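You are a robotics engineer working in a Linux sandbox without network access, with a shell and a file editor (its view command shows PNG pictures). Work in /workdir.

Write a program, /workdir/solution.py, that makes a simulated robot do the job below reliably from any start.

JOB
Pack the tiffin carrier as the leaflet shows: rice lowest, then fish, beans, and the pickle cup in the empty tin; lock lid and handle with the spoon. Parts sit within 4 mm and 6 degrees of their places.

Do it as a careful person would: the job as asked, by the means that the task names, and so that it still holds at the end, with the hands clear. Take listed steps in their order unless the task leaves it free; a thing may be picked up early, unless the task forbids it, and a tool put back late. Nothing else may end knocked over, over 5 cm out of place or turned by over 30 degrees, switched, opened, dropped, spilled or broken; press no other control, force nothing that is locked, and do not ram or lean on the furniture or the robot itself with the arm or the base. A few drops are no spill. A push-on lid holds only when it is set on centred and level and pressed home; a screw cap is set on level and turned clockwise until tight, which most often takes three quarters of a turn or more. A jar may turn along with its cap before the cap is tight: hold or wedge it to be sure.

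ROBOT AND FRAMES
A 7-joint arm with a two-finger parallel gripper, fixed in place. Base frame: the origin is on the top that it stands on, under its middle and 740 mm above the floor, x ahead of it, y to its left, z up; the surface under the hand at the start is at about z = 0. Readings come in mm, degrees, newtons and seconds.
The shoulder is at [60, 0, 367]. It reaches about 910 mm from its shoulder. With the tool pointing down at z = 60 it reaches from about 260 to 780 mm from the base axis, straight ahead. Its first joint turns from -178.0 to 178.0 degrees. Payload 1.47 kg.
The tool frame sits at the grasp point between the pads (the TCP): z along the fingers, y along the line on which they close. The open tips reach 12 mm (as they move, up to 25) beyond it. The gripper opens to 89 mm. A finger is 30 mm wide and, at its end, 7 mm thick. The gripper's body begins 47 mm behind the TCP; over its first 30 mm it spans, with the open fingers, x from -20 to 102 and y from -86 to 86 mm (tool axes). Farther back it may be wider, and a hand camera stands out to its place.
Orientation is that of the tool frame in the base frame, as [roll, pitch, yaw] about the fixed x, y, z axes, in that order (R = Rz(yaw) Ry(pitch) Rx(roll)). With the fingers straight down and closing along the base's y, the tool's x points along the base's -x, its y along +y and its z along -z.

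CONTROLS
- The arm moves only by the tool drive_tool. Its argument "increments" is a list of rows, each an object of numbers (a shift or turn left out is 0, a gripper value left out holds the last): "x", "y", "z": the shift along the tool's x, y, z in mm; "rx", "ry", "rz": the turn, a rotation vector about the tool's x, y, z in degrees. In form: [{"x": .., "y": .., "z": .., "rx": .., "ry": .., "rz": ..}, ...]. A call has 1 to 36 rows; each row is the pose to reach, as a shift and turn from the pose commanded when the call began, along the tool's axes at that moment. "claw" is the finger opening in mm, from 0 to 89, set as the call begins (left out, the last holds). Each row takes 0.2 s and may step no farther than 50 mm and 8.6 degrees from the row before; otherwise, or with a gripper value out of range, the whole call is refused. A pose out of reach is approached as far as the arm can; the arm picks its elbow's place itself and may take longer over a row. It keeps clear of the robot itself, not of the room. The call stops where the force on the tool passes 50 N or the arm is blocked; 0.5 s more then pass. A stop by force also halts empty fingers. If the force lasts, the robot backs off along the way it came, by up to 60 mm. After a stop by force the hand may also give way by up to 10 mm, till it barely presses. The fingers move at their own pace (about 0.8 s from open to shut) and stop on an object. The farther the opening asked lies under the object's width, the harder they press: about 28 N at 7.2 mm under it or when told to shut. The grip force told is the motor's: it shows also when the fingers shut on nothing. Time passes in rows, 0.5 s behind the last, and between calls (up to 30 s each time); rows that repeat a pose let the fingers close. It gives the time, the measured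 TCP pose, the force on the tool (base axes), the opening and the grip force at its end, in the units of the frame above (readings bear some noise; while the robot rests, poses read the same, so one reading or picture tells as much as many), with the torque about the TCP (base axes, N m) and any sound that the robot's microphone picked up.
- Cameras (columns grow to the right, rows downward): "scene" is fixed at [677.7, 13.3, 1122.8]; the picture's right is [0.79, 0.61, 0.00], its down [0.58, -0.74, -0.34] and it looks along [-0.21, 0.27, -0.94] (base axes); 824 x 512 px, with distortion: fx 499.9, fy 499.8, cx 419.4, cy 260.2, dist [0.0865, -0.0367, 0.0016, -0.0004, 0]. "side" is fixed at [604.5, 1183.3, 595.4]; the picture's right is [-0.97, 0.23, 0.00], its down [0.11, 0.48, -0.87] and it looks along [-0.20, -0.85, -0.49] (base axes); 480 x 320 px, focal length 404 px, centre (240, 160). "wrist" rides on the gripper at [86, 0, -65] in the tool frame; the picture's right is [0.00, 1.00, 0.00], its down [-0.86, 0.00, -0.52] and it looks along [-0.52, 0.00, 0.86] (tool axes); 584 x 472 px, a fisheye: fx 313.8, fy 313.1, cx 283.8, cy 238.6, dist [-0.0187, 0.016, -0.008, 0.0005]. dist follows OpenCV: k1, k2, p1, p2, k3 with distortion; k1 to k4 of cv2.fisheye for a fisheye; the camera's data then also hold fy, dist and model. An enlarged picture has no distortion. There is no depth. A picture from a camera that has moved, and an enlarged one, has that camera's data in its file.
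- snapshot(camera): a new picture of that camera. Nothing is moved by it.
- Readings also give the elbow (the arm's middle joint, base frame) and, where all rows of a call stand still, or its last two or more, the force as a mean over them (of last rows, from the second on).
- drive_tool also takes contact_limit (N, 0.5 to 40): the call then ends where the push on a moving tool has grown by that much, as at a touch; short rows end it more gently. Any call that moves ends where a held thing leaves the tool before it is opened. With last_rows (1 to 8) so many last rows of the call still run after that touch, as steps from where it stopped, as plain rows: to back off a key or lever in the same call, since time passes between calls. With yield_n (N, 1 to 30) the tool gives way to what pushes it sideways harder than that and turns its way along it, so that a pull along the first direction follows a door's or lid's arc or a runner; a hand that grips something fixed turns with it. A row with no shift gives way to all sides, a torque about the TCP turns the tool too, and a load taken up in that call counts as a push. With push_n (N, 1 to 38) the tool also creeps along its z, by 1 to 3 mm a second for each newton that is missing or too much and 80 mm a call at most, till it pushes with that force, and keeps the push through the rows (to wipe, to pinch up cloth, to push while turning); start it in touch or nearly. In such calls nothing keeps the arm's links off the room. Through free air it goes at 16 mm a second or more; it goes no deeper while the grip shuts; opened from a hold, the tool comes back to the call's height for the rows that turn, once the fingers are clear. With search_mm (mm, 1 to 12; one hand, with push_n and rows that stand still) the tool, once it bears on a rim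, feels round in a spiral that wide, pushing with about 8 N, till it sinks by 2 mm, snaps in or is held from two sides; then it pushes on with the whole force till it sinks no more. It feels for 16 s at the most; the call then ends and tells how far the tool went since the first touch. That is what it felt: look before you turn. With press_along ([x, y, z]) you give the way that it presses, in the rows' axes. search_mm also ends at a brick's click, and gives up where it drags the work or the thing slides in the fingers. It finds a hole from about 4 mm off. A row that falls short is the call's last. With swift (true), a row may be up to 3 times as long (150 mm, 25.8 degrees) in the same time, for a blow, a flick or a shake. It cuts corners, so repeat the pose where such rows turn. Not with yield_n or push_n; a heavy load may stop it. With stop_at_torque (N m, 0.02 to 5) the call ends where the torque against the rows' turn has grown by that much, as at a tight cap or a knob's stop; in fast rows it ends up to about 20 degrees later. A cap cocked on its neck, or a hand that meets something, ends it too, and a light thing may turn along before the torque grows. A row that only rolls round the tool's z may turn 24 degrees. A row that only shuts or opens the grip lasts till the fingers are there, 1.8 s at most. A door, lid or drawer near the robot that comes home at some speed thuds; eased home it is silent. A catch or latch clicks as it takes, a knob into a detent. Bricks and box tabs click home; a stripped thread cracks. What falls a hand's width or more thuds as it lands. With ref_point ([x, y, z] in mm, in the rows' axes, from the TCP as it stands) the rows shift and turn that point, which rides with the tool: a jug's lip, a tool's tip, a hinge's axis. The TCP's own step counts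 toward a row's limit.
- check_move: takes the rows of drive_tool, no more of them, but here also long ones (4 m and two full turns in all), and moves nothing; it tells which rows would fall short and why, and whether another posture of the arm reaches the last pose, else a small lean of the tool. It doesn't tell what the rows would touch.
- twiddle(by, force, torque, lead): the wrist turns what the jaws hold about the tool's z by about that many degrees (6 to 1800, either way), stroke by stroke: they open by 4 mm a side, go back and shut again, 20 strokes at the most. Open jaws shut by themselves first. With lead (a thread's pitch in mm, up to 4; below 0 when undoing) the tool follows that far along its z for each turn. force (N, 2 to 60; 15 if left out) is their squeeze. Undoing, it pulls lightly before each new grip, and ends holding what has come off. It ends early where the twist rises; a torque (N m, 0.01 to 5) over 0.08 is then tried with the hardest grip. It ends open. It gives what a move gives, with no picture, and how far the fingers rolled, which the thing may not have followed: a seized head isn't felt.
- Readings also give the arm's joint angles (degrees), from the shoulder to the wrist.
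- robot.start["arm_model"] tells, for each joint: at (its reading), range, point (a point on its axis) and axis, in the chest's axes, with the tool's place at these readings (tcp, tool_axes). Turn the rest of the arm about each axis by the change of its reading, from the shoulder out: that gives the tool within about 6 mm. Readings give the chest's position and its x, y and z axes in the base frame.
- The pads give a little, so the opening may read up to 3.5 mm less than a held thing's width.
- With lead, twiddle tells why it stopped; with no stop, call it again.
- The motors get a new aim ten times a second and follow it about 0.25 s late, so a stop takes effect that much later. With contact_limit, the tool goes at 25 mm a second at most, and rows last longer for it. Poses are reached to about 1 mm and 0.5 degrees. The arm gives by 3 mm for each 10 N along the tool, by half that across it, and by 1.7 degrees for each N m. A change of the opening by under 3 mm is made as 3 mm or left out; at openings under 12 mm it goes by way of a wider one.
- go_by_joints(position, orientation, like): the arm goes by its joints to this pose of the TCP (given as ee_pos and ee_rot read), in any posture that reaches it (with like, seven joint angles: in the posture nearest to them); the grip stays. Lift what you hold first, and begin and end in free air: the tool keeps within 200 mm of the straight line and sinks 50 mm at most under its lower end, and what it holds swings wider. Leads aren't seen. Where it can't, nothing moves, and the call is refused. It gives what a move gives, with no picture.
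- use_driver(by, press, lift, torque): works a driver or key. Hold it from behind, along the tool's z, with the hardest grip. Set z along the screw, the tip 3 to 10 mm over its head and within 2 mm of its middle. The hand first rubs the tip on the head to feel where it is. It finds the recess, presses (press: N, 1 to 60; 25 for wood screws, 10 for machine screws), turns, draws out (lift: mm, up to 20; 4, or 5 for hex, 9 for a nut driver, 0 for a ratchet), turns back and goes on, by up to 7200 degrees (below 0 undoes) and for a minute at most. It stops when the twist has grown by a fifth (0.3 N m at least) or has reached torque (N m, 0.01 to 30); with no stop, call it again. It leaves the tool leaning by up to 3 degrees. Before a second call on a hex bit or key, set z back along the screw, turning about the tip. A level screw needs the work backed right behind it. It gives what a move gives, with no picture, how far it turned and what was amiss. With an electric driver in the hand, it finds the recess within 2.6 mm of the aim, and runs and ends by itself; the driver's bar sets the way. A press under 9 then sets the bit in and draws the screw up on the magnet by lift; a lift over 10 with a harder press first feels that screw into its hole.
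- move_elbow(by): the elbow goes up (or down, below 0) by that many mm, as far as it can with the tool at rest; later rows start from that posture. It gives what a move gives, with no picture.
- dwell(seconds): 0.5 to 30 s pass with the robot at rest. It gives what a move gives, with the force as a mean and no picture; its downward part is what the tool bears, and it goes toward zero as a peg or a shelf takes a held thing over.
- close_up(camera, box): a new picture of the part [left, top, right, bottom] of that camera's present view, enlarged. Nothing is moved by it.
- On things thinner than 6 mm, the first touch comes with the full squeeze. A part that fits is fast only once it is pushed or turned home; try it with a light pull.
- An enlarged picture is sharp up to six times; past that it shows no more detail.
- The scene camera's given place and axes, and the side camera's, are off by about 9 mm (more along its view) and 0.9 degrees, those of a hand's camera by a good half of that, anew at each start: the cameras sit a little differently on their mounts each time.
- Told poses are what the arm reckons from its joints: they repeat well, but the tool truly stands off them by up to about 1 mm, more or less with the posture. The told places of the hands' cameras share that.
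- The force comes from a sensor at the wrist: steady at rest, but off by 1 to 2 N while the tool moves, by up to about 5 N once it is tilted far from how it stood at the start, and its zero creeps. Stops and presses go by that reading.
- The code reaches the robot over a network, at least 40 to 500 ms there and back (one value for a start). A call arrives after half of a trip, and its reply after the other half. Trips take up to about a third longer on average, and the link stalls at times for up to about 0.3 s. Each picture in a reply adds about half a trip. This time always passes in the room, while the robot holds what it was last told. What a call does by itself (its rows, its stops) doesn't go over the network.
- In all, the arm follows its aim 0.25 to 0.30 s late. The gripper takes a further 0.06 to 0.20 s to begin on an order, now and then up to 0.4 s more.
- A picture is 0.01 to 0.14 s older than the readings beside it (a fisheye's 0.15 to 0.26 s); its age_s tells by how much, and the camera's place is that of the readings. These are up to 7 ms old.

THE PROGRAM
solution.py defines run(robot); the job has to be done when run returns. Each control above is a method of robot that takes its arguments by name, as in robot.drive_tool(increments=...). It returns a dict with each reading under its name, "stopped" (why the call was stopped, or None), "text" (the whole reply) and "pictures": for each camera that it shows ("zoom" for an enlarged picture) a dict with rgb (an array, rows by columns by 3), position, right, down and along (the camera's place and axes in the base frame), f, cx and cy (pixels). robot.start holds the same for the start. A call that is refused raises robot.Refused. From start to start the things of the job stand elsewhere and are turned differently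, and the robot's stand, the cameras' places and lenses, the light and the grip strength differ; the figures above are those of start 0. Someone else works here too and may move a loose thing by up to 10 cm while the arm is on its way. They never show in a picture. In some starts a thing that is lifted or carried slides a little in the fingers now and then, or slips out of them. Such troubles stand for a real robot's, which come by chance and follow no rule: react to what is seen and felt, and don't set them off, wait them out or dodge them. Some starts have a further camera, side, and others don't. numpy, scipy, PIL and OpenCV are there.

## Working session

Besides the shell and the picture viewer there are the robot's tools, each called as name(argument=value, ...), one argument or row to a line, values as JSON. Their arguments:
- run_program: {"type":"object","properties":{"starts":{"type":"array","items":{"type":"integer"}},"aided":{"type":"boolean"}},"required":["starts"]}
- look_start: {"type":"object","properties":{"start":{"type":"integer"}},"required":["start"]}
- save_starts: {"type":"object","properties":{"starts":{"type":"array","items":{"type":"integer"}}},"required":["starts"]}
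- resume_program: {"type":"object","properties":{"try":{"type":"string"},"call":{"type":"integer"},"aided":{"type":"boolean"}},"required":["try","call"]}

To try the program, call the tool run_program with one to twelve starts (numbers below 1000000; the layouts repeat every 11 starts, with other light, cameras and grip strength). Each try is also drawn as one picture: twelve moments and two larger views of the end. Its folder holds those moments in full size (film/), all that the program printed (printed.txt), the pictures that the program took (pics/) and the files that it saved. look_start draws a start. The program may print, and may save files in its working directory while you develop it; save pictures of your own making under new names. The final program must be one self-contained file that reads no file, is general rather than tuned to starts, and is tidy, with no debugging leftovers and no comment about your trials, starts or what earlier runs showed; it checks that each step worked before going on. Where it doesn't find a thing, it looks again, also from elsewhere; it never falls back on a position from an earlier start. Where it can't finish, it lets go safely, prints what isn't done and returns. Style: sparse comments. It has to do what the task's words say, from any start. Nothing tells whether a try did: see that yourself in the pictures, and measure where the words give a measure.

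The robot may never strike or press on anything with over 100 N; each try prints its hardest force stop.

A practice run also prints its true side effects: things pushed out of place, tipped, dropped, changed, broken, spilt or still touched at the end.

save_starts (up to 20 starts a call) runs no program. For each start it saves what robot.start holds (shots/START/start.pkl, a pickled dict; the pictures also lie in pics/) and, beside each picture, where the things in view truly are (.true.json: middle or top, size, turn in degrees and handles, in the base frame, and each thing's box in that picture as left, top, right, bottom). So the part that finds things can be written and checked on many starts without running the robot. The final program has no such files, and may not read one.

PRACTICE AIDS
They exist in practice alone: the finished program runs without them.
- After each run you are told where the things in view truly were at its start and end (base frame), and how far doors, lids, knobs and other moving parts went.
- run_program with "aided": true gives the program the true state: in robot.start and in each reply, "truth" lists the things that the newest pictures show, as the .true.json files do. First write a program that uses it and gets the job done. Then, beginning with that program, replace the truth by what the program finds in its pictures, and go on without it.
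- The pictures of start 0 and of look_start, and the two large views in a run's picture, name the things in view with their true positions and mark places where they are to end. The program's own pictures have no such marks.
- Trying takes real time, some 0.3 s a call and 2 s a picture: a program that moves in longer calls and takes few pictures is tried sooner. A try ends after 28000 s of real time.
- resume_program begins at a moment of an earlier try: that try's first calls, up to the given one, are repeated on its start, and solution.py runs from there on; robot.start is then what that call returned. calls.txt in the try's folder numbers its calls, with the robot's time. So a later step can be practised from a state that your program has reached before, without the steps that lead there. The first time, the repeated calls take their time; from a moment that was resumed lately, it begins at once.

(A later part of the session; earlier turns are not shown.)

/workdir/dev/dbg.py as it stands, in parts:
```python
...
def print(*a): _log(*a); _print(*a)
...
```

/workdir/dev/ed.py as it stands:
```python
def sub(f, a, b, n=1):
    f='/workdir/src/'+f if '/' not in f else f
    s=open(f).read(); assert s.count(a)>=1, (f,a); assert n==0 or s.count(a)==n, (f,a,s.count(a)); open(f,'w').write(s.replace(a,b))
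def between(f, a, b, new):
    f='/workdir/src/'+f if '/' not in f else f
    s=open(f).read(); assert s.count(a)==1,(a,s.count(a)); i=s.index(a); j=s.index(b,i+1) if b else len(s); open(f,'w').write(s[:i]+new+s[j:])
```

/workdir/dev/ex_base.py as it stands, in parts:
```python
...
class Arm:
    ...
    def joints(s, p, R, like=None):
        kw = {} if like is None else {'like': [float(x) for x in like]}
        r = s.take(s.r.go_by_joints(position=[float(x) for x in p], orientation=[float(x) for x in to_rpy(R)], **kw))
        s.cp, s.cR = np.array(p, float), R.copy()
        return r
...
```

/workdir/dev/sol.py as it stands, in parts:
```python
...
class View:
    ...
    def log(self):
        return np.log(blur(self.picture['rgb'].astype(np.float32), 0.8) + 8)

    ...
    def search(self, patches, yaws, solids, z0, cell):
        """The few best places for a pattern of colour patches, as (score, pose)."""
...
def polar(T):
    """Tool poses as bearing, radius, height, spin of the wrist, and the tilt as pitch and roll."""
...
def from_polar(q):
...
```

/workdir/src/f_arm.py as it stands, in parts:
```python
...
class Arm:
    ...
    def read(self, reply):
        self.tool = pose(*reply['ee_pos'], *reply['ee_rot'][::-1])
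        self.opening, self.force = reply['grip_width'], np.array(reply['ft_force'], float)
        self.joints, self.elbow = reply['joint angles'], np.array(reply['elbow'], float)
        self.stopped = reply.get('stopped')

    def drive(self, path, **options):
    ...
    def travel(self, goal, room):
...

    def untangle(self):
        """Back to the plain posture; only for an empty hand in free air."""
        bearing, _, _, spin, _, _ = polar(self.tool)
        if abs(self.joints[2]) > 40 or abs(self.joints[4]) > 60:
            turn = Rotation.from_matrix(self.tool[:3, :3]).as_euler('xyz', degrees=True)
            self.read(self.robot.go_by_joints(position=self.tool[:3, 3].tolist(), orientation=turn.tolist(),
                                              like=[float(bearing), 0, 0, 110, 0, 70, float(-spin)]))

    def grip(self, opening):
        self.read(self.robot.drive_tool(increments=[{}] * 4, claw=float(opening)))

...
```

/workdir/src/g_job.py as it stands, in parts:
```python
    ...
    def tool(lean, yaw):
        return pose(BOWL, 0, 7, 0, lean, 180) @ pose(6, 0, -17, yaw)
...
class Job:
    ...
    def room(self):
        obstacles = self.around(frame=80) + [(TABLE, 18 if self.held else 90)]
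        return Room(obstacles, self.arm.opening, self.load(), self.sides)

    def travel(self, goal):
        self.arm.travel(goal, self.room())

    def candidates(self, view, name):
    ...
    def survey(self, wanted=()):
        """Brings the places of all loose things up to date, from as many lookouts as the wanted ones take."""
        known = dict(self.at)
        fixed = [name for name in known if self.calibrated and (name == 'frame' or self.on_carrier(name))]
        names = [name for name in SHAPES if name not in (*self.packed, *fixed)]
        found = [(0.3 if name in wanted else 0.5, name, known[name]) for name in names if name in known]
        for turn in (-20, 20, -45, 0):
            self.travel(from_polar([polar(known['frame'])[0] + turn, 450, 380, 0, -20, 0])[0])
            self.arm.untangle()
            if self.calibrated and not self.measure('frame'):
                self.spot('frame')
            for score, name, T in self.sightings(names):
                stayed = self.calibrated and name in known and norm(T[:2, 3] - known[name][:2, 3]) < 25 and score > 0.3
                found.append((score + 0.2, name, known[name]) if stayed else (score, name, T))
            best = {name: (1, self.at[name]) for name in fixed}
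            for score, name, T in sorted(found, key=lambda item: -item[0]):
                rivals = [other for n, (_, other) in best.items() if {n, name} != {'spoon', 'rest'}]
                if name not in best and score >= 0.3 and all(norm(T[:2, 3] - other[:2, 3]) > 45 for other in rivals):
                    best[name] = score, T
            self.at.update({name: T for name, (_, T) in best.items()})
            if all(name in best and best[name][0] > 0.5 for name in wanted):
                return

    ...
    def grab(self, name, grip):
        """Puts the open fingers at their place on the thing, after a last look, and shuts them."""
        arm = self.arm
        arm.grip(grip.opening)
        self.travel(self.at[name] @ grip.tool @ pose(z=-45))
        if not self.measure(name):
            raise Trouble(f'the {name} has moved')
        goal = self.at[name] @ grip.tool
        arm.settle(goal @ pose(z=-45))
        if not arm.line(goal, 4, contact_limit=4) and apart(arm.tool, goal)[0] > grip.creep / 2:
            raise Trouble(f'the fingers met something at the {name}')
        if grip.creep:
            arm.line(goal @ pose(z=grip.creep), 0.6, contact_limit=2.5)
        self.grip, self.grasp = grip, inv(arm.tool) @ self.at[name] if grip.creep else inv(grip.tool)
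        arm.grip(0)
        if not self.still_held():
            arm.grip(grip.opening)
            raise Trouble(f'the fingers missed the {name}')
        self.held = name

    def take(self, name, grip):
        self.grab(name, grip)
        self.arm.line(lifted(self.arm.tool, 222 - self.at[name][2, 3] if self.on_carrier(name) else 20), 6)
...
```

run_program(
  starts=[93,94,95,96,97,98,99,100,101,102,103,104],
  aided=true,
)

```text
start 93: the program ran to its end; ended at 817 s after 332 calls; force stops 0; side effects: none; picture: runs/033_start93/film.png
truly, at the start (base frame, mm): carrier frame middle [354.0, 261.0, 106.0], turned -111.0 degrees; rice tin middle [453.0, 60.0, 23.0], turned -164.0 degrees; chilli fish tin middle [454.0, 456.0, 23.0], turned -156.0 degrees; bean tin middle [274.0, 75.0, 23.0], turned -93.0 degrees; empty tin middle [251.0, 471.0, 23.0], turned 166.0 degrees; pickle cup middle [506.0, -92.0, 15.0], turned 167.0 degrees; carrier lid middle [238.0, -129.0, 13.0], turned 92.0 degrees; carrying handle middle [442.0, 650.0, 30.0], turned -69.0 degrees; locking spoon middle [485.0, 263.0, 19.0], turned 83.0 degrees; leaflet middle [17.0, 477.0, 133.0], turned 88.0 degrees; spoon rest middle [483.0, 251.0, 10.0], turned 83.0 degrees
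truly, at the end (base frame, mm): carrier frame middle [355.0, 261.0, 106.0], turned -111.0 degrees; rice tin middle [356.0, 261.0, 27.0], turned -111.0 degrees; chilli fish tin middle [356.0, 261.0, 67.0], turned -111.0 degrees; bean tin middle [355.0, 261.0, 107.0], turned 68.0 degrees; empty tin middle [356.0, 262.0, 147.0], turned -112.0 degrees; pickle cup middle [354.0, 260.0, 144.0], turned -154.0 degrees; carrier lid middle [356.0, 262.0, 177.0], turned -111.0 degrees; carrying handle middle [356.0, 262.0, 207.0], turned -110.0 degrees; locking spoon middle [361.0, 275.0, 190.0], turned 69.0 degrees; spoon rest middle [483.0, 251.0, 10.0], turned 83.0 degrees; leaflet middle [17.0, 477.0, 133.0], turned 88.0 degrees
The carrier is packed and locked.

start 94: the program ran to its end; ended at 740 s after 345 calls; force stops 0; side effects: none; picture: runs/033_start94/film.png
truly, at the start (base frame, mm): carrier frame middle [469.0, 60.0, 106.0], turned -24.0 degrees; rice tin middle [403.0, -206.0, 23.0], turned -120.0 degrees; chilli fish tin middle [659.0, 136.0, 23.0], turned 75.0 degrees; bean tin middle [281.0, -44.0, 23.0], turned 52.0 degrees; empty tin middle [552.0, 250.0, 23.0], turned 32.0 degrees; pickle cup middle [215.0, -336.0, 15.0], turned 119.0 degrees; carrier lid middle [131.0, -180.0, 13.0], turned 55.0 degrees; carrying handle middle [727.0, 319.0, 30.0], turned -13.0 degrees; locking spoon middle [553.0, -68.0, 19.0], turned 55.0 degrees; leaflet middle [259.0, 329.0, 133.0], turned 62.0 degrees
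truly, at the end (base frame, mm): carrier frame middle [469.0, 60.0, 106.0], turned -23.0 degrees; rice tin middle [470.0, 61.0, 27.0], turned -23.0 degrees; chilli fish tin middle [470.0, 60.0, 67.0], turned -24.0 degrees; bean tin middle [470.0, 60.0, 107.0], turned -23.0 degrees; empty tin middle [470.0, 61.0, 147.0], turned -23.0 degrees; pickle cup middle [469.0, 60.0, 144.0], turned -175.0 degrees; carrier lid middle [469.0, 61.0, 177.0], turned 157.0 degrees; carrying handle middle [469.0, 59.0, 207.0], turned -23.0 degrees; locking spoon middle [484.0, 54.0, 190.0], turned -23.0 degrees; leaflet middle [259.0, 329.0, 133.0], turned 62.0 degrees; spoon rest middle [546.0, -78.0, 10.0], turned 55.0 degrees
The carrier is packed and locked.

start 95: the program ran to its end; ended at 776 s after 334 calls; force stops 0; side effects: none; picture: runs/033_start95/film.png
truly, at the start (base frame, mm): carrier frame middle [243.0, 305.0, 106.0], turned -180.0 degrees; rice tin middle [481.0, 11.0, 23.0], turned 126.0 degrees; chilli fish tin middle [435.0, 470.0, 23.0], turned 34.0 degrees; bean tin middle [205.0, 116.0, 23.0], turned 55.0 degrees; empty tin middle [252.0, 489.0, 23.0], turned 136.0 degrees; pickle cup middle [366.0, -161.0, 15.0], turned -33.0 degrees; carrier lid middle [249.0, -116.0, 13.0], turned 78.0 degrees; carrying handle middle [216.0, 726.0, 30.0], turned 18.0 degrees; locking spoon middle [356.0, 237.0, 19.0], turned 77.0 degrees; spoon rest middle [354.0, 225.0, 10.0], turned 77.0 degrees
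truly, at the end (base frame, mm): carrier frame middle [244.0, 305.0, 106.0], turned 180.0 degrees; rice tin middle [244.0, 305.0, 27.0], turned 179.0 degrees; chilli fish tin middle [244.0, 305.0, 67.0], turned 0.0 degrees; bean tin middle [244.0, 306.0, 107.0], turned 0.0 degrees; empty tin middle [245.0, 306.0, 147.0], turned -1.0 degrees; pickle cup middle [245.0, 305.0, 144.0], turned 26.0 degrees; carrier lid middle [245.0, 305.0, 177.0], turned -180.0 degrees; carrying handle middle [244.0, 306.0, 207.0], turned -1.0 degrees; locking spoon middle [259.0, 304.0, 190.0], turned 0.0 degrees; spoon rest middle [354.0, 225.0, 10.0], turned 77.0 degrees; leaflet middle [22.0, 476.0, 133.0], turned 95.0 degrees
The carrier is packed and locked.

start 96: the program ran to its end; ended at 874 s after 369 calls; force stops 0; side effects: none; picture: runs/033_start96/film.png
truly, at the start (base frame, mm): carrier frame middle [481.0, -152.0, 106.0], turned -64.0 degrees; rice tin middle [264.0, -346.0, 23.0], turned 150.0 degrees; chilli fish tin middle [616.0, -299.0, 23.0], turned 179.0 degrees; bean tin middle [283.0, -178.0, 23.0], turned 10.0 degrees; empty tin middle [658.0, -127.0, 23.0], turned -15.0 degrees; pickle cup middle [97.0, -410.0, 15.0], turned -9.0 degrees; carrier lid middle [56.0, -308.0, 13.0], turned -3.0 degrees; carrying handle middle [808.0, -288.0, 30.0], turned 155.0 degrees; locking spoon middle [522.0, -415.0, 19.0], turned -12.0 degrees; spoon rest middle [510.0, -412.0, 10.0], turned -12.0 degrees; leaflet middle [620.0, 97.0, 133.0], turned 13.0 degrees
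truly, at the end (base frame, mm): carrier frame middle [481.0, -152.0, 106.0], turned -64.0 degrees; rice tin middle [482.0, -152.0, 27.0], turned 116.0 degrees; chilli fish tin middle [482.0, -152.0, 67.0], turned 116.0 degrees; bean tin middle [482.0, -151.0, 107.0], turned -63.0 degrees; empty tin middle [482.0, -152.0, 147.0], turned -64.0 degrees; pickle cup middle [481.0, -151.0, 144.0], turned 47.0 degrees; carrier lid middle [482.0, -152.0, 177.0], turned 117.0 degrees; carrying handle middle [480.0, -152.0, 207.0], turned 117.0 degrees; locking spoon middle [488.0, -166.0, 190.0], turned -63.0 degrees; leaflet middle [620.0, 97.0, 133.0], turned 13.0 degrees; spoon rest middle [510.0, -412.0, 10.0], turned -12.0 degrees
The carrier is packed and locked.

start 97: the program ran to its end; ended at 890 s after 392 calls; force stops 0; side effects: none; picture: runs/033_start97/film.png
truly, at the start (base frame, mm): carrier frame middle [442.0, 45.0, 106.0], turned -35.0 degrees; rice tin middle [336.0, -207.0, 23.0], turned -33.0 degrees; chilli fish tin middle [670.0, 80.0, 23.0], turned -151.0 degrees; bean tin middle [294.0, -34.0, 23.0], turned -128.0 degrees; empty tin middle [565.0, 172.0, 23.0], turned 39.0 degrees; pickle cup middle [304.0, -380.0, 15.0], turned 86.0 degrees; carrier lid middle [164.0, -337.0, 13.0], turned 84.0 degrees; carrying handle middle [771.0, 171.0, 30.0], turned 118.0 degrees; locking spoon middle [522.0, -75.0, 19.0], turned 42.0 degrees; spoon rest middle [513.0, -83.0, 10.0], turned 42.0 degrees
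truly, at the end (base frame, mm): carrier frame middle [442.0, 45.0, 106.0], turned -35.0 degrees; rice tin middle [442.0, 45.0, 27.0], turned -35.0 degrees; chilli fish tin middle [441.0, 45.0, 67.0], turned 145.0 degrees; bean tin middle [443.0, 45.0, 107.0], turned -35.0 degrees; empty tin middle [442.0, 45.0, 147.0], turned -35.0 degrees; pickle cup middle [441.0, 44.0, 144.0], turned 141.0 degrees; carrier lid middle [442.0, 45.0, 177.0], turned 144.0 degrees; carrying handle middle [443.0, 44.0, 207.0], turned -35.0 degrees; locking spoon middle [455.0, 37.0, 190.0], turned -35.0 degrees; leaflet middle [328.0, 330.0, 133.0], turned 44.0 degrees; spoon rest middle [513.0, -83.0, 10.0], turned 42.0 degrees
Trouble: stopped in row 9: the held thing left the tool; the commanded pose is now the measured one.
The carrier is packed and locked.

start 98: the program ran to its end; ended at 881 s after 331 calls; force stops 0; side effects: none; picture: runs/033_start98/film.png
truly, at the start (base frame, mm): carrier frame middle [369.0, 171.0, 106.0], turned -75.0 degrees; rice tin middle [521.0, -22.0, 23.0], turned -158.0 degrees; chilli fish tin middle [491.0, 418.0, 23.0], turned -95.0 degrees; bean tin middle [293.0, 18.0, 23.0], turned 90.0 degrees; empty tin middle [345.0, 362.0, 23.0], turned 94.0 degrees; pickle cup middle [549.0, -144.0, 15.0], turned 93.0 degrees; carrier lid middle [268.0, -167.0, 13.0], turned 92.0 degrees; carrying handle middle [482.0, 570.0, 30.0], turned -10.0 degrees; locking spoon middle [529.0, 232.0, 19.0], turned 94.0 degrees; leaflet middle [148.0, 366.0, 133.0], turned 91.0 degrees; spoon rest middle [530.0, 220.0, 10.0], turned 94.0 degrees
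truly, at the end (base frame, mm): carrier frame middle [369.0, 171.0, 106.0], turned -75.0 degrees; rice tin middle [369.0, 172.0, 27.0], turned -75.0 degrees; chilli fish tin middle [370.0, 172.0, 67.0], turned -75.0 degrees; bean tin middle [370.0, 171.0, 107.0], turned 105.0 degrees; empty tin middle [370.0, 170.0, 147.0], turned 105.0 degrees; pickle cup middle [369.0, 172.0, 144.0], turned -162.0 degrees; carrier lid middle [369.0, 171.0, 177.0], turned 105.0 degrees; carrying handle middle [369.0, 172.0, 207.0], turned 105.0 degrees; locking spoon middle [365.0, 185.0, 190.0], turned 105.0 degrees; spoon rest middle [530.0, 220.0, 10.0], turned 94.0 degrees; leaflet middle [148.0, 366.0, 133.0], turned 91.0 degrees
The carrier is packed and locked.

start 99: the program ran to its end; ended at 643 s after 294 calls; force stops 0; side effects: none; picture: runs/033_start99/film.png
truly, at the start (base frame, mm): carrier frame middle [347.0, 258.0, 106.0], turned -38.0 degrees; rice tin middle [556.0, 8.0, 23.0], turned 59.0 degrees; chilli fish tin middle [497.0, 540.0, 23.0], turned -136.0 degrees; bean tin middle [283.0, 82.0, 23.0], turned 65.0 degrees; empty tin middle [268.0, 480.0, 23.0], turned -59.0 degrees; pickle cup middle [407.0, 66.0, 15.0], turned -23.0 degrees; carrier lid middle [266.0, -117.0, 13.0], turned 79.0 degrees; carrying handle middle [263.0, 713.0, 30.0], turned 42.0 degrees; locking spoon middle [519.0, 228.0, 19.0], turned 80.0 degrees; spoon rest middle [517.0, 216.0, 10.0], turned 80.0 degrees
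truly, at the end (base frame, mm): carrier frame middle [348.0, 259.0, 106.0], turned -37.0 degrees; rice tin middle [348.0, 260.0, 27.0], turned -38.0 degrees; chilli fish tin middle [348.0, 259.0, 67.0], turned 143.0 degrees; bean tin middle [348.0, 258.0, 107.0], turned -37.0 degrees; empty tin middle [347.0, 259.0, 147.0], turned 142.0 degrees; pickle cup middle [346.0, 259.0, 144.0], turned -31.0 degrees; carrier lid middle [347.0, 258.0, 177.0], turned 142.0 degrees; carrying handle middle [348.0, 259.0, 207.0], turned -37.0 degrees; locking spoon middle [519.0, 228.0, 19.0], turned 80.0 degrees; spoon rest middle [517.0, 216.0, 10.0], turned 80.0 degrees; leaflet middle [63.0, 481.0, 133.0], turned 87.0 degrees
Trouble: the arm fell short.
Trouble: the arm fell short.
Trouble: the arm fell short.
Trouble: the arm fell short.
Trouble: the arm fell short.
Trouble: the arm fell short.
Trouble: the arm fell short.
Trouble: the arm fell short.
Not done (the arm fell short): handle, spoon

start 100: the program ran to its end; ended at 748 s after 341 calls; force stops 0; side effects: none; picture: runs/033_start100/film.png
truly, at the start (base frame, mm): carrier frame middle [442.0, -19.0, 106.0], turned -41.0 degrees; rice tin middle [382.0, -203.0, 23.0], turned 146.0 degrees; chilli fish tin middle [682.0, 58.0, 23.0], turned 20.0 degrees; bean tin middle [259.0, -111.0, 23.0], turned 49.0 degrees; empty tin middle [532.0, 160.0, 23.0], turned -66.0 degrees; pickle cup middle [318.0, -296.0, 15.0], turned -68.0 degrees; carrier lid middle [151.0, -312.0, 13.0], turned -131.0 degrees; carrying handle middle [676.0, 308.0, 30.0], turned -178.0 degrees; locking spoon middle [557.0, -99.0, 19.0], turned 53.0 degrees; spoon rest middle [549.0, -109.0, 10.0],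 turned 53.0 degrees
truly, at the end (base frame, mm): carrier frame middle [442.0, -18.0, 106.0], turned -42.0 degrees; rice tin middle [442.0, -17.0, 27.0], turned 138.0 degrees; chilli fish tin middle [443.0, -17.0, 67.0], turned -42.0 degrees; bean tin middle [443.0, -18.0, 107.0], turned -42.0 degrees; empty tin middle [443.0, -18.0, 147.0], turned -42.0 degrees; pickle cup middle [441.0, -17.0, 144.0], turned -20.0 degrees; carrier lid middle [442.0, -18.0, 177.0], turned -42.0 degrees; carrying handle middle [444.0, -18.0, 207.0], turned 138.0 degrees; locking spoon middle [453.0, -29.0, 190.0], turned -41.0 degrees; spoon rest middle [549.0, -109.0, 10.0], turned 53.0 degrees
The carrier is packed and locked.

start 101: the program ran to its end; ended at 952 s after 372 calls; force stops 0; side effects: none; picture: runs/033_start101/film.png
truly, at the start (base frame, mm): carrier frame middle [423.0, 133.0, 106.0], turned -64.0 degrees; rice tin middle [403.0, -111.0, 23.0], turned 32.0 degrees; chilli fish tin middle [750.0, 219.0, 23.0], turned 69.0 degrees; bean tin middle [240.0, 75.0, 23.0], turned 47.0 degrees; empty tin middle [586.0, 258.0, 23.0], turned -128.0 degrees; pickle cup middle [295.0, -323.0, 15.0], turned -143.0 degrees; carrier lid middle [227.0, -198.0, 13.0], turned 15.0 degrees; carrying handle middle [661.0, 399.0, 30.0], turned 55.0 degrees; locking spoon middle [558.0, -9.0, 19.0], turned 38.0 degrees; spoon rest middle [548.0, -16.0, 10.0], turned 38.0 degrees
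truly, at the end (base frame, mm): carrier frame middle [422.0, 133.0, 106.0], turned -64.0 degrees; rice tin middle [422.0, 134.0, 27.0], turned -64.0 degrees; chilli fish tin middle [422.0, 133.0, 67.0], turned -64.0 degrees; bean tin middle [423.0, 133.0, 107.0], turned -64.0 degrees; empty tin middle [422.0, 133.0, 147.0], turned 116.0 degrees; pickle cup middle [422.0, 133.0, 144.0], turned -117.0 degrees; carrier lid middle [422.0, 132.0, 177.0], turned 116.0 degrees; carrying handle middle [422.0, 133.0, 207.0], turned -64.0 degrees; locking spoon middle [428.0, 121.0, 190.0], turned -65.0 degrees; spoon rest middle [548.0, -16.0, 10.0], turned 38.0 degrees
Trouble: the lid has moved.
The carrier is packed and locked.

start 102: the program ran to its end; ended at 919 s after 359 calls; force stops 0; side effects: none; picture: runs/033_start102/film.png
truly, at the start (base frame, mm): carrier frame middle [432.0, 105.0, 106.0], turned 41.0 degrees; rice tin middle [385.0, -80.0, 23.0], turned -101.0 degrees; chilli fish tin middle [703.0, 281.0, 23.0], turned -151.0 degrees; bean tin middle [236.0, 54.0, 23.0], turned 48.0 degrees; empty tin middle [512.0, 220.0, 23.0], turned -40.0 degrees; pickle cup middle [349.0, -281.0, 15.0], turned 140.0 degrees; carrier lid middle [181.0, -150.0, 13.0], turned 91.0 degrees; carrying handle middle [553.0, 408.0, 30.0], turned -81.0 degrees; locking spoon middle [617.0, 8.0, 19.0], turned 43.0 degrees; leaflet middle [315.0, 430.0, 133.0], turned 42.0 degrees
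truly, at the end (base frame, mm): carrier frame middle [432.0, 105.0, 106.0], turned 40.0 degrees; rice tin middle [432.0, 105.0, 27.0], turned 40.0 degrees; chilli fish tin middle [432.0, 105.0, 67.0], turned -140.0 degrees; bean tin middle [433.0, 106.0, 107.0], turned 40.0 degrees; empty tin middle [433.0, 104.0, 147.0], turned 40.0 degrees; pickle cup middle [435.0, 105.0, 144.0], turned -180.0 degrees; carrier lid middle [433.0, 105.0, 177.0], turned -140.0 degrees; carrying handle middle [433.0, 105.0, 207.0], turned -140.0 degrees; locking spoon middle [445.0, 116.0, 190.0], turned 41.0 degrees; spoon rest middle [608.0, 0.0, 10.0], turned 43.0 degrees
The carrier is packed and locked.

start 103: the program ran to its end; ended at 897 s after 381 calls; force stops 0; side effects: none; picture: runs/033_start103/film.png
truly, at the start (base frame, mm): carrier frame middle [489.0, -241.0, 106.0], turned 140.0 degrees; rice tin middle [183.0, -179.0, 23.0], turned 141.0 degrees; chilli fish tin middle [705.0, -524.0, 23.0], turned -131.0 degrees; bean tin middle [410.0, -92.0, 23.0], turned 140.0 degrees; empty tin middle [629.0, -368.0, 23.0], turned 158.0 degrees; pickle cup middle [358.0, -270.0, 15.0], turned 119.0 degrees; carrier lid middle [257.0, 84.0, 13.0], turned -44.0 degrees; carrying handle middle [493.0, -460.0, 30.0], turned 20.0 degrees; locking spoon middle [287.0, -376.0, 19.0], turned -54.0 degrees; spoon rest middle [280.0, -366.0, 10.0], turned -54.0 degrees
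truly, at the end (base frame, mm): carrier frame middle [489.0, -241.0, 106.0], turned 140.0 degrees; rice tin middle [489.0, -241.0, 27.0], turned 141.0 degrees; chilli fish tin middle [489.0, -240.0, 67.0], turned -39.0 degrees; bean tin middle [489.0, -240.0, 107.0], turned 139.0 degrees; empty tin middle [489.0, -241.0, 147.0], turned 140.0 degrees; pickle cup middle [488.0, -240.0, 144.0], turned -161.0 degrees; carrier lid middle [489.0, -241.0, 177.0], turned -40.0 degrees; carrying handle middle [488.0, -242.0, 207.0], turned -40.0 degrees; locking spoon middle [500.0, -251.0, 190.0], turned -40.0 degrees; spoon rest middle [280.0, -366.0, 10.0], turned -54.0 degrees; leaflet middle [786.0, -114.0, 133.0], turned -35.0 degrees
Trouble: the fingers missed the lid.
The carrier is packed and locked.

start 104: the program ran to its end; ended at 815 s after 333 calls; force stops 0; side effects: none; picture: runs/033_start104/film.png
truly, at the start (base frame, mm): carrier frame middle [354.0, 261.0, 106.0], turned -111.0 degrees; rice tin middle [453.0, 60.0, 23.0], turned -164.0 degrees; chilli fish tin middle [453.0, 456.0, 23.0], turned -156.0 degrees; bean tin middle [274.0, 75.0, 23.0], turned -93.0 degrees; empty tin middle [251.0, 471.0, 23.0], turned 166.0 degrees; pickle cup middle [506.0, -92.0, 15.0], turned 167.0 degrees; carrier lid middle [239.0, -129.0, 13.0], turned 92.0 degrees; carrying handle middle [442.0, 650.0, 30.0], turned -69.0 degrees; locking spoon middle [485.0, 264.0, 19.0], turned 83.0 degrees; leaflet middle [16.0, 477.0, 133.0], turned 88.0 degrees; spoon rest middle [483.0, 252.0, 10.0], turned 83.0 degrees
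truly, at the end (base frame, mm): carrier frame middle [354.0, 261.0, 106.0], turned -111.0 degrees; rice tin middle [355.0, 261.0, 27.0], turned -111.0 degrees; chilli fish tin middle [355.0, 261.0, 67.0], turned -111.0 degrees; bean tin middle [355.0, 261.0, 107.0], turned 69.0 degrees; empty tin middle [355.0, 261.0, 147.0], turned -112.0 degrees; pickle cup middle [354.0, 261.0, 144.0], turned -154.0 degrees; carrier lid middle [354.0, 261.0, 177.0], turned -111.0 degrees; carrying handle middle [355.0, 261.0, 207.0], turned -111.0 degrees; locking spoon middle [360.0, 275.0, 190.0], turned 69.0 degrees; spoon rest middle [483.0, 252.0, 10.0], turned 83.0 degrees
Trouble: the fingers met something at the fish tin.
The carrier is packed and locked.
```

```bash
cd /workdir; python3 dev/sumry.py 033; W=420 dev/lg 033_start99 'take handle' | grep -v 'search v' | head -24; tail -22 runs/033_start99/calls.txt | cut -c1-250
```

```text
93 L5 OK 816s
94 L6 OK 740s
95 L7 OK 775s
96 L8 OK 873s
97 L9 250:SLIP | 250:SLIP | 269:down handle | OK 889s
98 L10 OK 879s
99 L0 279:Trouble: the arm fell short. | 281:Trouble: the arm fell short. | 283:Trouble: the arm fell short. | 285:Trouble: the arm fell short. | 287:Trouble: the arm fell short. | 289:Trouble: the arm fell short. | 291:Trouble: the arm fell short. | 293:Trouble: the arm fell short. | 294:Not done (the arm fell short): handle, spoon
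100 L1 OK 748s
101 L2 232:mv lid 100 | 233:Trouble: the lid has moved. | OK 951s
102 L3 OK 917s
103 L4 78:down fish | 245:mv lid 82 | 247:Trouble: the fingers missed the lid. | OK 896s
104 L5 63:mv fish 63 | 64:Trouble: the fingers met something at the fish tin. | OK 813s
[248 562] take handle polar [ 74.2 739.8 59.8 -32.1 -14. -0. ] grip [ -1.9 0. 59.8 0. -14. 180. ]
[251 568] measure handle v88 0.53 [262.8 713.6 0.1 43. ] ([263.0, 713.0], 0.0, 42.0, 0)
[258 580] grasp handle v89 0.55 d=2.1 off [-0.4 -0.7 -0.2 -0.6 1.5 -0.4] at [263.5 714. 20.3 43.3 -1.5 -0.7] ([263.0, 713.0], 20.0, 43.0, 0) F [ 0.3 0.3 -1.2] w 16.8
[260 590] measure frame v90 0.57 [347.9 259.5 0.4 143. ] ([347.0, 259.0], 0.0, -38.0, 0)
[261 590] grasp handle v91 0.53 d=4.1 off [-1.2 -0.7 2.2 -1.1 0.4 -0.3] at [374.1 325. 235.6 -37.7 1.2 -0.6] ([375.0, 325.0], 236.0, -38.0, 2) F [ 0.3 0.3 -0.9] w 16.8
[265 599] grasp handle v92 0.51 d=4.7 off [-2.8 0.5 5. 0.3 1.6 0.2] at [348.6 259.8 219.1 -37.3 -1.2 1.6] ([348.0, 259.0], 224.0, -37.0, 1) F [ 0.2 0.4 -0.8] w 16.8
[269 606] grasp handle v93 0.52 d=0.7 off [-2.9 0.4 5.5 0.2 1.8 0.1] at [349.3 259.2 220.9 -36.7 -0.3 -0.2] ([350.0, 259.0], 225.0, -37.0, 2) F [ 0.2 0.4 -0.8] w 16.8
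[276 621] let go handle [ -1.3 -0.2 173.6 -179.3 -0.6 -0.3] F [-0.4 -0.7 -0.4] w 16.8 q [ 156. 26. -109. 143. 16. 46. 70.]
[279 627] ! drive_tool None ["out of reach, approached as far as the arm can: row 5 (row 5: the arm would meet the robot's body; short by 9.0 mm and 1.0 degrees)"] [311.7, 272.0, 337.8] F [0.2, 0.5, 0.0] w 34.3 q [ 170. 39. -126. 136. 21. 65. 61.]
[279 627] Trouble: the arm fell short.
[281 629] ! drive_tool None ["out of reach, approached as far as the arm can: row 2 (row 2: the arm would meet the robot's body; short by 5.0 mm and 2.0 degrees)"] [305.3, 274.4, 337.6] F [0.0, 0.1, 0.3] w 34.3 q [ 174. 38. -127. 137. 19. 64. 60.]
[281 629] Trouble: the arm fell short.
[283 631] ! drive_tool None ["out of reach, approached as far as the arm can: row 1 (row 1: the arm would meet the robot's body; short by 4.0 mm and 2.0 degrees)"] [305.5, 274.6, 337.0] F [0.2, 0.4, -0.2] w 34.3 q [ 174. 38. -127. 137. 19. 64. 60.]
[283 631] Trouble: the arm fell short.
[285 634] ! drive_tool None ["out of reach, approached as far as the arm can: row 1 (row 1: the arm would meet the robot's body; short by 4.0 mm and 2.0 degrees)"] [305.5, 274.6, 337.0] F [0.1, 0.5, -0.2] w 34.3 q [ 174. 38. -127. 137. 19. 64. 60.]
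[285 634] Trouble: the arm fell short.
[287 636] ! drive_tool None ["out of reach, approached as far as the arm can: row 1 (row 1: the arm would meet the robot's body; short by 4.0 mm and 2.0 degrees)"] [305.5, 274.6, 337.0] F [0.3, 0.4, -0.3] w 34.3 q [ 174. 38. -127. 137. 19. 64. 60.]
[287 636] Trouble: the arm fell short.
[289 638] ! drive_tool None ["out of reach, approached as far as the arm can: row 1 (row 1: the arm would meet the robot's body; short by 4.0 mm and 2.0 degrees)"] [305.6, 274.6, 337.0] F [0.2, 0.4, -0.3] w 34.3 q [ 174. 38. -127. 137. 19. 64. 60.]
[289 638] Trouble: the arm fell short.
[291 640] ! drive_tool None ["out of reach, approached as far as the arm can: row 1 (row 1: the arm would meet the robot's body; short by 4.0 mm and 2.0 degrees)"] [305.5, 274.6, 337.0] F [0.2, 0.4, -0.2] w 34.3 q [ 174. 38. -127. 137. 19. 64. 60.]
[291 640] Trouble: the arm fell short.
[293 642] ! drive_tool None ["out of reach, approached as far as the arm can: row 1 (row 1: the arm would meet the robot's body; short by 4.0 mm and 2.0 degrees)"] [305.5, 274.6, 337.0] F [0.2, 0.4, -0.2] w 34.3 q [ 174. 38. -127. 137. 19. 64. 60.]
[293 642] Trouble: the arm fell short.
273 616.3 s drive_tool
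274 617.5 s drive_tool
275 618.8 s drive_tool
276 621.2 s drive_tool
277 623.0 s drive_tool
278 625.1 s drive_tool
279 627.0 s drive_tool
280 628.2 s drive_tool
281 629.3 s drive_tool
282 630.5 s drive_tool
283 631.4 s drive_tool
284 632.6 s drive_tool
285 633.5 s drive_tool
286 634.7 s drive_tool
287 635.6 s drive_tool
288 636.8 s drive_tool
289 637.7 s drive_tool
290 638.9 s drive_tool
291 639.8 s drive_tool
292 641.1 s drive_tool
293 642.0 s drive_tool
294 643.2 s drive_tool
```

```bash
cd /workdir; for s in 97 103 104; do echo == $s; W=200 dev/lg 033_start$s | grep -v 'search v' | grep -B5 -A6 'Trouble' ; done
```

```text
== 97
[241 562] measure handle v86 0.53 [770.8 170.7 0. 118.7] ([771.0, 171.0], 0.0, 118.0, 0)
[241 562] take handle polar [ 13.5 729.2 59.8 -74.8 0. 14. ] grip [ 0. 1.9 59.8 180. 0. -166. ]
[244 568] measure handle v87 0.63 [770.9 170.7 -0.4 118.2] ([771.0, 171.0], 0.0, 118.0, 0)
[249 577] grasp handle v88 0.61 d=1.4 off [ 0.7 -0.4 1. -0.8 -0.1 -0.2] at [770.8 170.3 19.2 118.4 -0.5 0.8] ([771.0, 170.0], 20.0, 118.0, 0) F [-0.3 0.1 -0.9] w 16.0
[250 583] ! drive_tool stopped in row 9: the held thing left the tool [] [627.4, 173.4, 108.1] F [0.0, -0.3, 0.0] w 0.0 q [ 24. 36. -8. 110. 26. 23. 46.]
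[250 583] Trouble: stopped in row 9: the held thing left the tool.
[250 583] let go handle [ -78. -213.5 47.4 -15.1 -0.2 0.7] F [ 0. -0.3 0. ] w 0.0 q [ 24. 36. -8. 110. 26. 23. 46.]
[254 592] measure frame v89 0.56 [442.9 43.7 -0.2 145. ] ([442.0, 45.0], 0.0, -35.0, 0)
[256 592] survey {'frame': ([443.0, 44.0], 145), 'handle': ([684.0, 176.0], 120)}
[259 612] measure handle v93 0.61 [ 680.5 180.8 21.8 124.7 -0.1 -106.4] ([657.0, 164.0], -8.0, 124.0, 105)
[259 612] take handle polar [ 14.5 591.6 32.9 110.2 -0.1 -19.4] grip [ 0. -27. 52.4 0. 0. -93. ]
[262 622] measure handle v94 0.71 [ 681.6 180.3 19.9 124.4 0.1 -106.2] ([657.0, 164.0], -8.0, 124.0, 105)
== 103
[236 592] move_elbow [ 22. -25. 21. 160. -1. 54. 139.]
[238 592] measure lid v84 0.88 [256.7 83.9 0.9 136. ] ([257.0, 84.0], 0.0, -44.0, 0)
[238 592] take lid polar [ 22.5 217. 41.6 -36.5 12. -0. ] grip [ -3.4 -2. 41.6 -150. 12. -180. ]
[241 600] measure lid v85 0.82 [256.9 83.7 0.6 136.1] ([257.0, 84.0], 0.0, -44.0, 0)
[245 608] ** MOVED lid ([257.0, 84.0], 0.0, -44.0, 0) -> ([286.0, 161.0], 0.0, -43.0, 0)
[247 612] Trouble: the fingers missed the lid.
[250 624] go_by_joints [-73. -21. 21. 134. 12. 46. -9.]
[251 624] measure frame v86 0.72 [ 487.6 -241.2 0.3 139.5] ([489.0, -241.0], 0.0, 140.0, 0)
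[253 624] survey {'frame': ([488.0, -241.0], 140), 'lid': ([286.0, 160.0], 0)}
[255 642] move_elbow [-32. -22. 31. 143. -6. 48. 67.]
[257 648] move_elbow [ 7. -15. 45. 148. 0. 53. 135.]
[259 648] measure lid v90 0.90 [285.7 161.1 0.9 136.4] ([286.0, 161.0], 0.0, -43.0, 0)
== 104
[57 159] measure fish tin v26 0.82 [453.8 456.4 0.4 23.8] ([453.0, 456.0], 0.0, -156.0, 0)
[57 159] take fish tin polar [ 53.1 624.7 54. -29.3 0. -0. ] grip [ 0. 47.4 54. 0. 0. 180. ]
[60 166] measure fish tin v27 0.77 [454.2 456.7 -0.6 23.7] ([453.0, 456.0], 0.0, -156.0, 0)
[63 171] ** MOVED fish tin ([453.0, 456.0], 0.0, -156.0, 0) -> ([484.0, 511.0], 0.0, -157.0, 0)
[64 173] ! drive_tool touch row 10 [] [435.3, 500.8, 70.8] F [0.4, 0.6, 0.7] w 26.0 q [52. 50. 1. 87. -2. 43. 30.]
[64 173] Trouble: the fingers met something at the fish tin.
[67 181] measure frame v28 0.58 [356. 259.7 0.7 69.2] ([354.0, 261.0], 0.0, -111.0, 0)
[69 181] survey {'frame': ([356.0, 260.0], 69), 'fish tin': ([482.0, 504.0], 0)}
[72 199] measure fish tin v32 0.81 [485.1 511.3 0.5 23.2] ([484.0, 511.0], 0.0, -157.0, 0)
[72 199] take fish tin polar [ 46.5 644.8 54. -23.3 0. -0. ] grip [ -0. -47.4 54. -0. 0. 180. ]
[75 205] measure fish tin v33 0.79 [485.2 510.9 0.1 23. ] ([484.0, 511.0], 0.0, -157.0, 0)
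[82 218] grasp fish tin v34 0.76 d=1.0 off [0.1 0.5 0.7 0.2 0.3 0. ] at [484.7 509.6 19.1 23.3 -0.1 -0.1] ([484.0, 510.0], 19.0, -157.0, 0) F [-0.2 0.4 -2.1] w 5.6
```

```bash
cd /workdir; W=330 dev/lg 033_start99 | grep -E "move_elbow|go_by|let go|take " | sed 's/grip \[.*//; s/F \[[^]]*\]//' | tail -24; sed -n 256,279p runs/033_start99/calls.txt | tr '\n' ';'; ls runs/033_start99 | grep -v pkl; ls runs/033_start99/film
```

```text
[11 34] move_elbow [ 89. -7. -69. 122. 19. 74. -124.]
[24 68] take rice tin polar [ 4.1 456.4 54. 55.6 -0. -0. ] 
[48 123] let go rice tin [ -0.2 -0.7 3.4 -179.7 0.3 -0.2]  w 5.6 q [ 59. 27. -13. 135. 20. 20. 66.]
[55 138] move_elbow [ 35. -20. -12. 135. -6. 45. 5.]
[61 156] take fish tin polar [ 47.1 691.9 54. -2.6 -0. -0. ] 
[83 206] let go fish tin [ -0.6 -0.6 43.6 179.5 -0.5 -0. ]  w 5.6 q [ 58. 8. -16. 155. 8. 18. 74.]
[95 235] take bean tin polar [ 13.3 273.7 54. 52.2 0. -0. ] 
[120 288] let go bean tin [ -0.8 0.4 83.4 179.9 -0.2 0.3]  w 5.6 q [ 60. -1. -20. 155. -0. 26. 78.]
[132 318] take empty tin polar [ 69.7 486.4 54. 51.6 0. -0. ] 
[145 348] move_elbow [ 75. -24. -29. 144. -13. 59. 92.]
[162 376] let go empty tin [ 0.6 0.4 122.4 179.9 -0.2 -0.3]  w 5.6 q [ 74. 8. -31. 136. 8. 37. 76.]
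[169 389] move_elbow [ 30. -20. -7. 135. -4. 45. 3.]
[175 406] take cup polar [ 10.7 353.9 29. -10.7 0. -0. ] 
[199 450] let go cup [ 0.2 0.5 129.6 -150.1 0.1 -0.5]  w 47.6 q [ 53. 3. -10. 146. 0. 32. 50.]
[212 482] take lid polar [-29.1 241.2 41.6 18. 12. -0. ] 
[236 531] let go lid [ 0.4 0.5 164.7 0.1 0.2 -0.1]  w 18.0 q [ 70. 4. -27. 133. -1. 55. -9.]
[248 562] take handle polar [ 74.2 739.8 59.8 -32.1 -14. -0. ] 
[276 621] let go handle [ -1.3 -0.2 173.6 -179.3 -0.6 -0.3]  w 16.8 q [ 156. 26. -109. 143. 16. 46. 70.]
256 577.7 s drive_tool;257 579.5 s drive_tool;258 579.6 s close_up;259 589.8 s drive_tool;260 589.9 s close_up;261 590.2 s close_up;262 596.3 s drive_tool;263 597.5 s drive_tool;264 598.8 s drive_tool;265 598.9 s close_up;266 603.0 s drive_tool;267 604.2 s drive_tool;268 605.5 s drive_tool;269 605.5 s close_up;270 610.0 s drive_tool;271 611.2 s drive_tool;272 612.5 s drive_tool;273 616.3 s drive_tool;274 617.5 s drive_tool;275 618.8 s drive_tool;276 621.2 s drive_tool;277 623.0 s drive_tool;278 625.1 s drive_tool;279 627.0 s drive_tool;calls.txt
film
film.png
log.txt
pics
printed.txt
solution.py
00_0s.png
01_33s.png
02_52s.png
03_107s.png
04_139s.png
05_196s.png
06_235s.png
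07_296s.png
08_353s.png
09_462s.png
10_544s.png
11_643s.png
```

View /workdir/runs/033_start99/film.png

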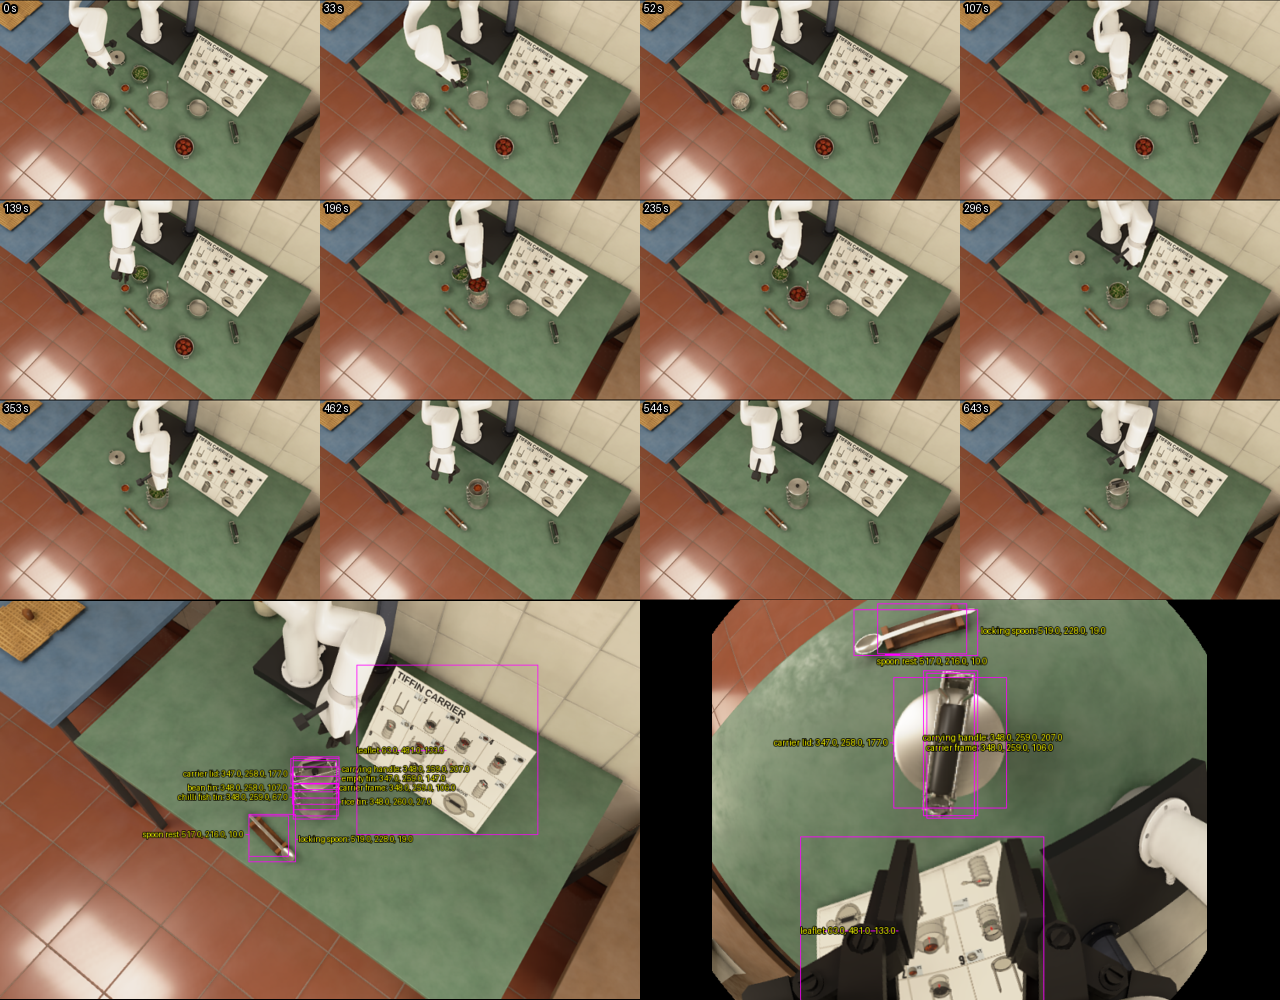

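```bash
cd /workdir; python3 - <<'EOF'
import glob,re,numpy as np
out=[]
for d in sorted(glob.glob('runs/0*_start*')):
    if not re.search('/(029|031|032|033)_',d): continue
    for l in open(d+'/log.txt'):
        m=re.match(r'\[(\d+) \d+\] +(let go \w+|move_elbow|go_by_joints).*?(?:q )?\[([^\[]*)\]\s*$',l)
        if m:
            q=[float(x) for x in m[3].split()]
            if len(q)==7 and int(m[1])>14: out.append((abs(q[2]),d[5:],int(d.split('start')[1])%11,m[1],m[2],np.array(q,int).tolist()))
a=np.array([o[0] for o in out if o[4].startswith('let')]); print(len(a),np.percentile(a,[50,75,90,95,99]))
for o in sorted(out)[::-1][:25]: print(*o[1:])
print(sum(o[4]=='go_by_joints' for o in out))
EOF
```

```text
314 [ 15.    26.    41.7   54.35 140.09]
029_start54 10 167 move_elbow [-148, 30, 175, 150, -3, 58, -75]
032_start87 10 120 move_elbow [-152, 23, 174, 140, -3, 63, -82]
032_start82 5 111 move_elbow [-127, 24, 166, 141, -6, 62, -26]
029_start60 5 138 move_elbow [-96, -37, 164, 108, 16, 38, 72]
029_start60 5 164 move_elbow [-130, 26, 157, 140, 4, 60, -74]
032_start82 5 130 move_elbow [-127, 23, 151, 134, -16, 46, 12]
032_start86 9 131 move_elbow [-141, 26, 148, 144, -15, 59, 52]
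032_start86 9 150 move_elbow [-157, 24, 147, 134, -19, 47, 14]
032_start86 9 143 let go beans [-135, -13, 147, 139, 15, 31, 36]
029_start54 10 178 let go empty [-119, -2, 146, 143, 1, 35, -78]
032_start91 3 254 move_elbow [-145, 24, 145, 134, -21, 48, 16]
032_start92 4 17 move_elbow [100, -18, -144, 100, 16, 76, -117]
032_start82 5 123 let go beans [-95, -4, 144, 150, 4, 26, -23]
032_start90 2 348 move_elbow [175, 32, -142, 141, 7, 60, 65]
032_start87 10 131 let go beans [-112, 8, 141, 161, -12, 26, -65]
029_start60 5 160 let go empty [-86, 4, 134, 148, -3, 35, -20]
029_start61 6 18 move_elbow [141, 12, -120, 122, -3, 68, 107]
032_start90 2 344 let go handle [144, 25, -118, 148, 15, 40, 79]
033_start99 0 276 let go handle [156, 26, -109, 143, 16, 46, 70]
032_start91 3 247 let go lid [-83, -4, 104, 137, -7, 50, -46]
032_start82 5 109 move_elbow [-98, 12, 101, 167, -40, 19, 30]
032_start90 2 327 move_elbow [123, 13, -98, 119, -2, 63, 90]
033_start102 3 182 let go empty [-46, -8, 69, 148, 13, 36, -25]
033_start102 3 262 let go lid [-46, 4, 68, 136, -17, 52, -38]
033_start93 5 238 let go lid [-21, 12, 67, 131, -19, 57, -10]
14
```

```bash
cd /workdir/dev; python3 - <<'EOF'
from ed import *
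sub('f_arm.py',"        self.stopped = reply.get('stopped')\n","        self.stopped = (reply.get('stopped') or '').split(';')[0]\n")
between('f_arm.py',"    def untangle(self):","    def grip(self",'''    def wound(self, limit):
        """Whether the joints have turned against each other, away from the plain posture."""
        return abs(self.joints[2]) > limit or abs(self.joints[4]) > limit + 20

    def untangle(self):
        """Back to the plain posture; only in free air."""
        bearing, _, _, spin, _, _ = polar(self.tool)
        turn = Rotation.from_matrix(self.tool[:3, :3]).as_euler('xyz', degrees=True)
        with suppress(self.robot.Refused):
            self.read(self.robot.go_by_joints(position=self.tool[:3, 3].tolist(), orientation=turn.tolist(),
                                              like=[float(bearing), 0, 0, 110, 0, 70, float(-spin)]))

''')
sub('g_job.py','''        self.arm.travel(goal, self.room())
''','''        arm = self.arm
        if arm.wound(70) and not self.held:
            self.unwind()
        try:
            arm.travel(goal, self.room())
        except Trouble:
            if arm.stopped or not arm.wound(50):
                raise
            self.unwind()
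            arm.travel(goal, self.room())

    def unwind(self):
        """Changes posture high up and with the upper arm upright, where that hardly moves the hand."""
        arm = self.arm
        bearing, _, _, spin, *tilt = polar(arm.tool)
        with suppress(Trouble):
            arm.travel(from_polar([bearing, 440, 380, spin, *(tilt if self.held else (0, 0))])[0], self.room())
        if arm.tool[2, 3] > 330:
            arm.untangle()
''')
sub('g_job.py','''            self.arm.untangle()
            if self.calibrated''','''            if self.arm.wound(40):
                self.arm.untangle()
            if self.calibrated''')
EOF
cd ..; cat dev/resume.py; cat dev/ex10.py
```

```text
# resume.py RUN CALL [experiment.py]: builds solution.py that goes on from that call
import sys,re,glob,subprocess,numpy as np
run,call=sys.argv[1],int(sys.argv[2])
d=glob.glob(f'/workdir/runs/{run}*')[0]; f=glob.glob(d+'/log.txt') or [d+'/printed.txt']
num=lambda s:[float(x) for x in s.split()]
packed={}; cal=fr=None; at={}; last=None
for l in open(f[0]):
    m=re.match(r'\[(\d+) \d+\] (.*)',l)
    if not m: continue
    if int(m[1])>call: break
    t=m[2]
    if t.startswith('calib'): cal=num(re.findall(r'\[([^\]]*)\]',t)[0])
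    if t.startswith('survey'): at.update(eval(t[7:]))
    if t.startswith('measure frame') and float(t.split()[3])>.42: fr=num(re.findall(r'\[([^\]]*)\]',t)[0])
    if t.startswith('let go'): last=t.split()[2]
    if t.startswith('seat'): packed[last]=1
subprocess.run(['python3','/workdir/dev/build.py','/workdir/dev/dbg.py'])
s=open('/workdir/solution.py').read()
s+=f'''
def _prep(j):
    j.arm.correction = twist(np.array({cal}) / [1, 1, 1, 10, 10, 10])
    j.at = {{n: pose(*p, 14 * (n == 'spoon'), a + 1e-3) for n, (p, a) in {at}.items() if n not in {list(packed)}}}
    j.at['frame'] = pose({fr[0]}, {fr[1]}, 0, {fr[3]})
    j.calibrated = True
    j.packed = {{n: pose(z=PARTS[n].seat) for n in {list(packed)}}}
    _log('calib', np.array({cal})); _log('survey', {at})
Job.prepare = _prep
_pack = Job.pack
Job.pack = lambda j, n: None if n in j.packed else _pack(j, n)
_run2 = run
def run(robot):
    st = robot.drive_tool(increments=[{{}}]); st = dict(st); st['pictures'] = dict(robot.snapshot(camera='wrist')['pictures']); st['pictures'].update(robot.snapshot(camera='scene')['pictures'])
    class R:
        start = st; Refused = robot.Refused
        def __getattr__(s, k): return getattr(robot, k)
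    _CLK[1] = {call} + 3
    _run2(R())
'''
if len(sys.argv)>3: s+=open(sys.argv[3]).read()
open('/workdir/solution.py','w').write(s)
def _prep2(j):
    _prep(j); j.lost.add('cup'); j.at['cup'] = pose(385, -170)
Job.prepare = _prep2
_pk2 = Job.pack
Job.pack = lambda j, n: _pk2(j, n) if n == 'cup' else None
```

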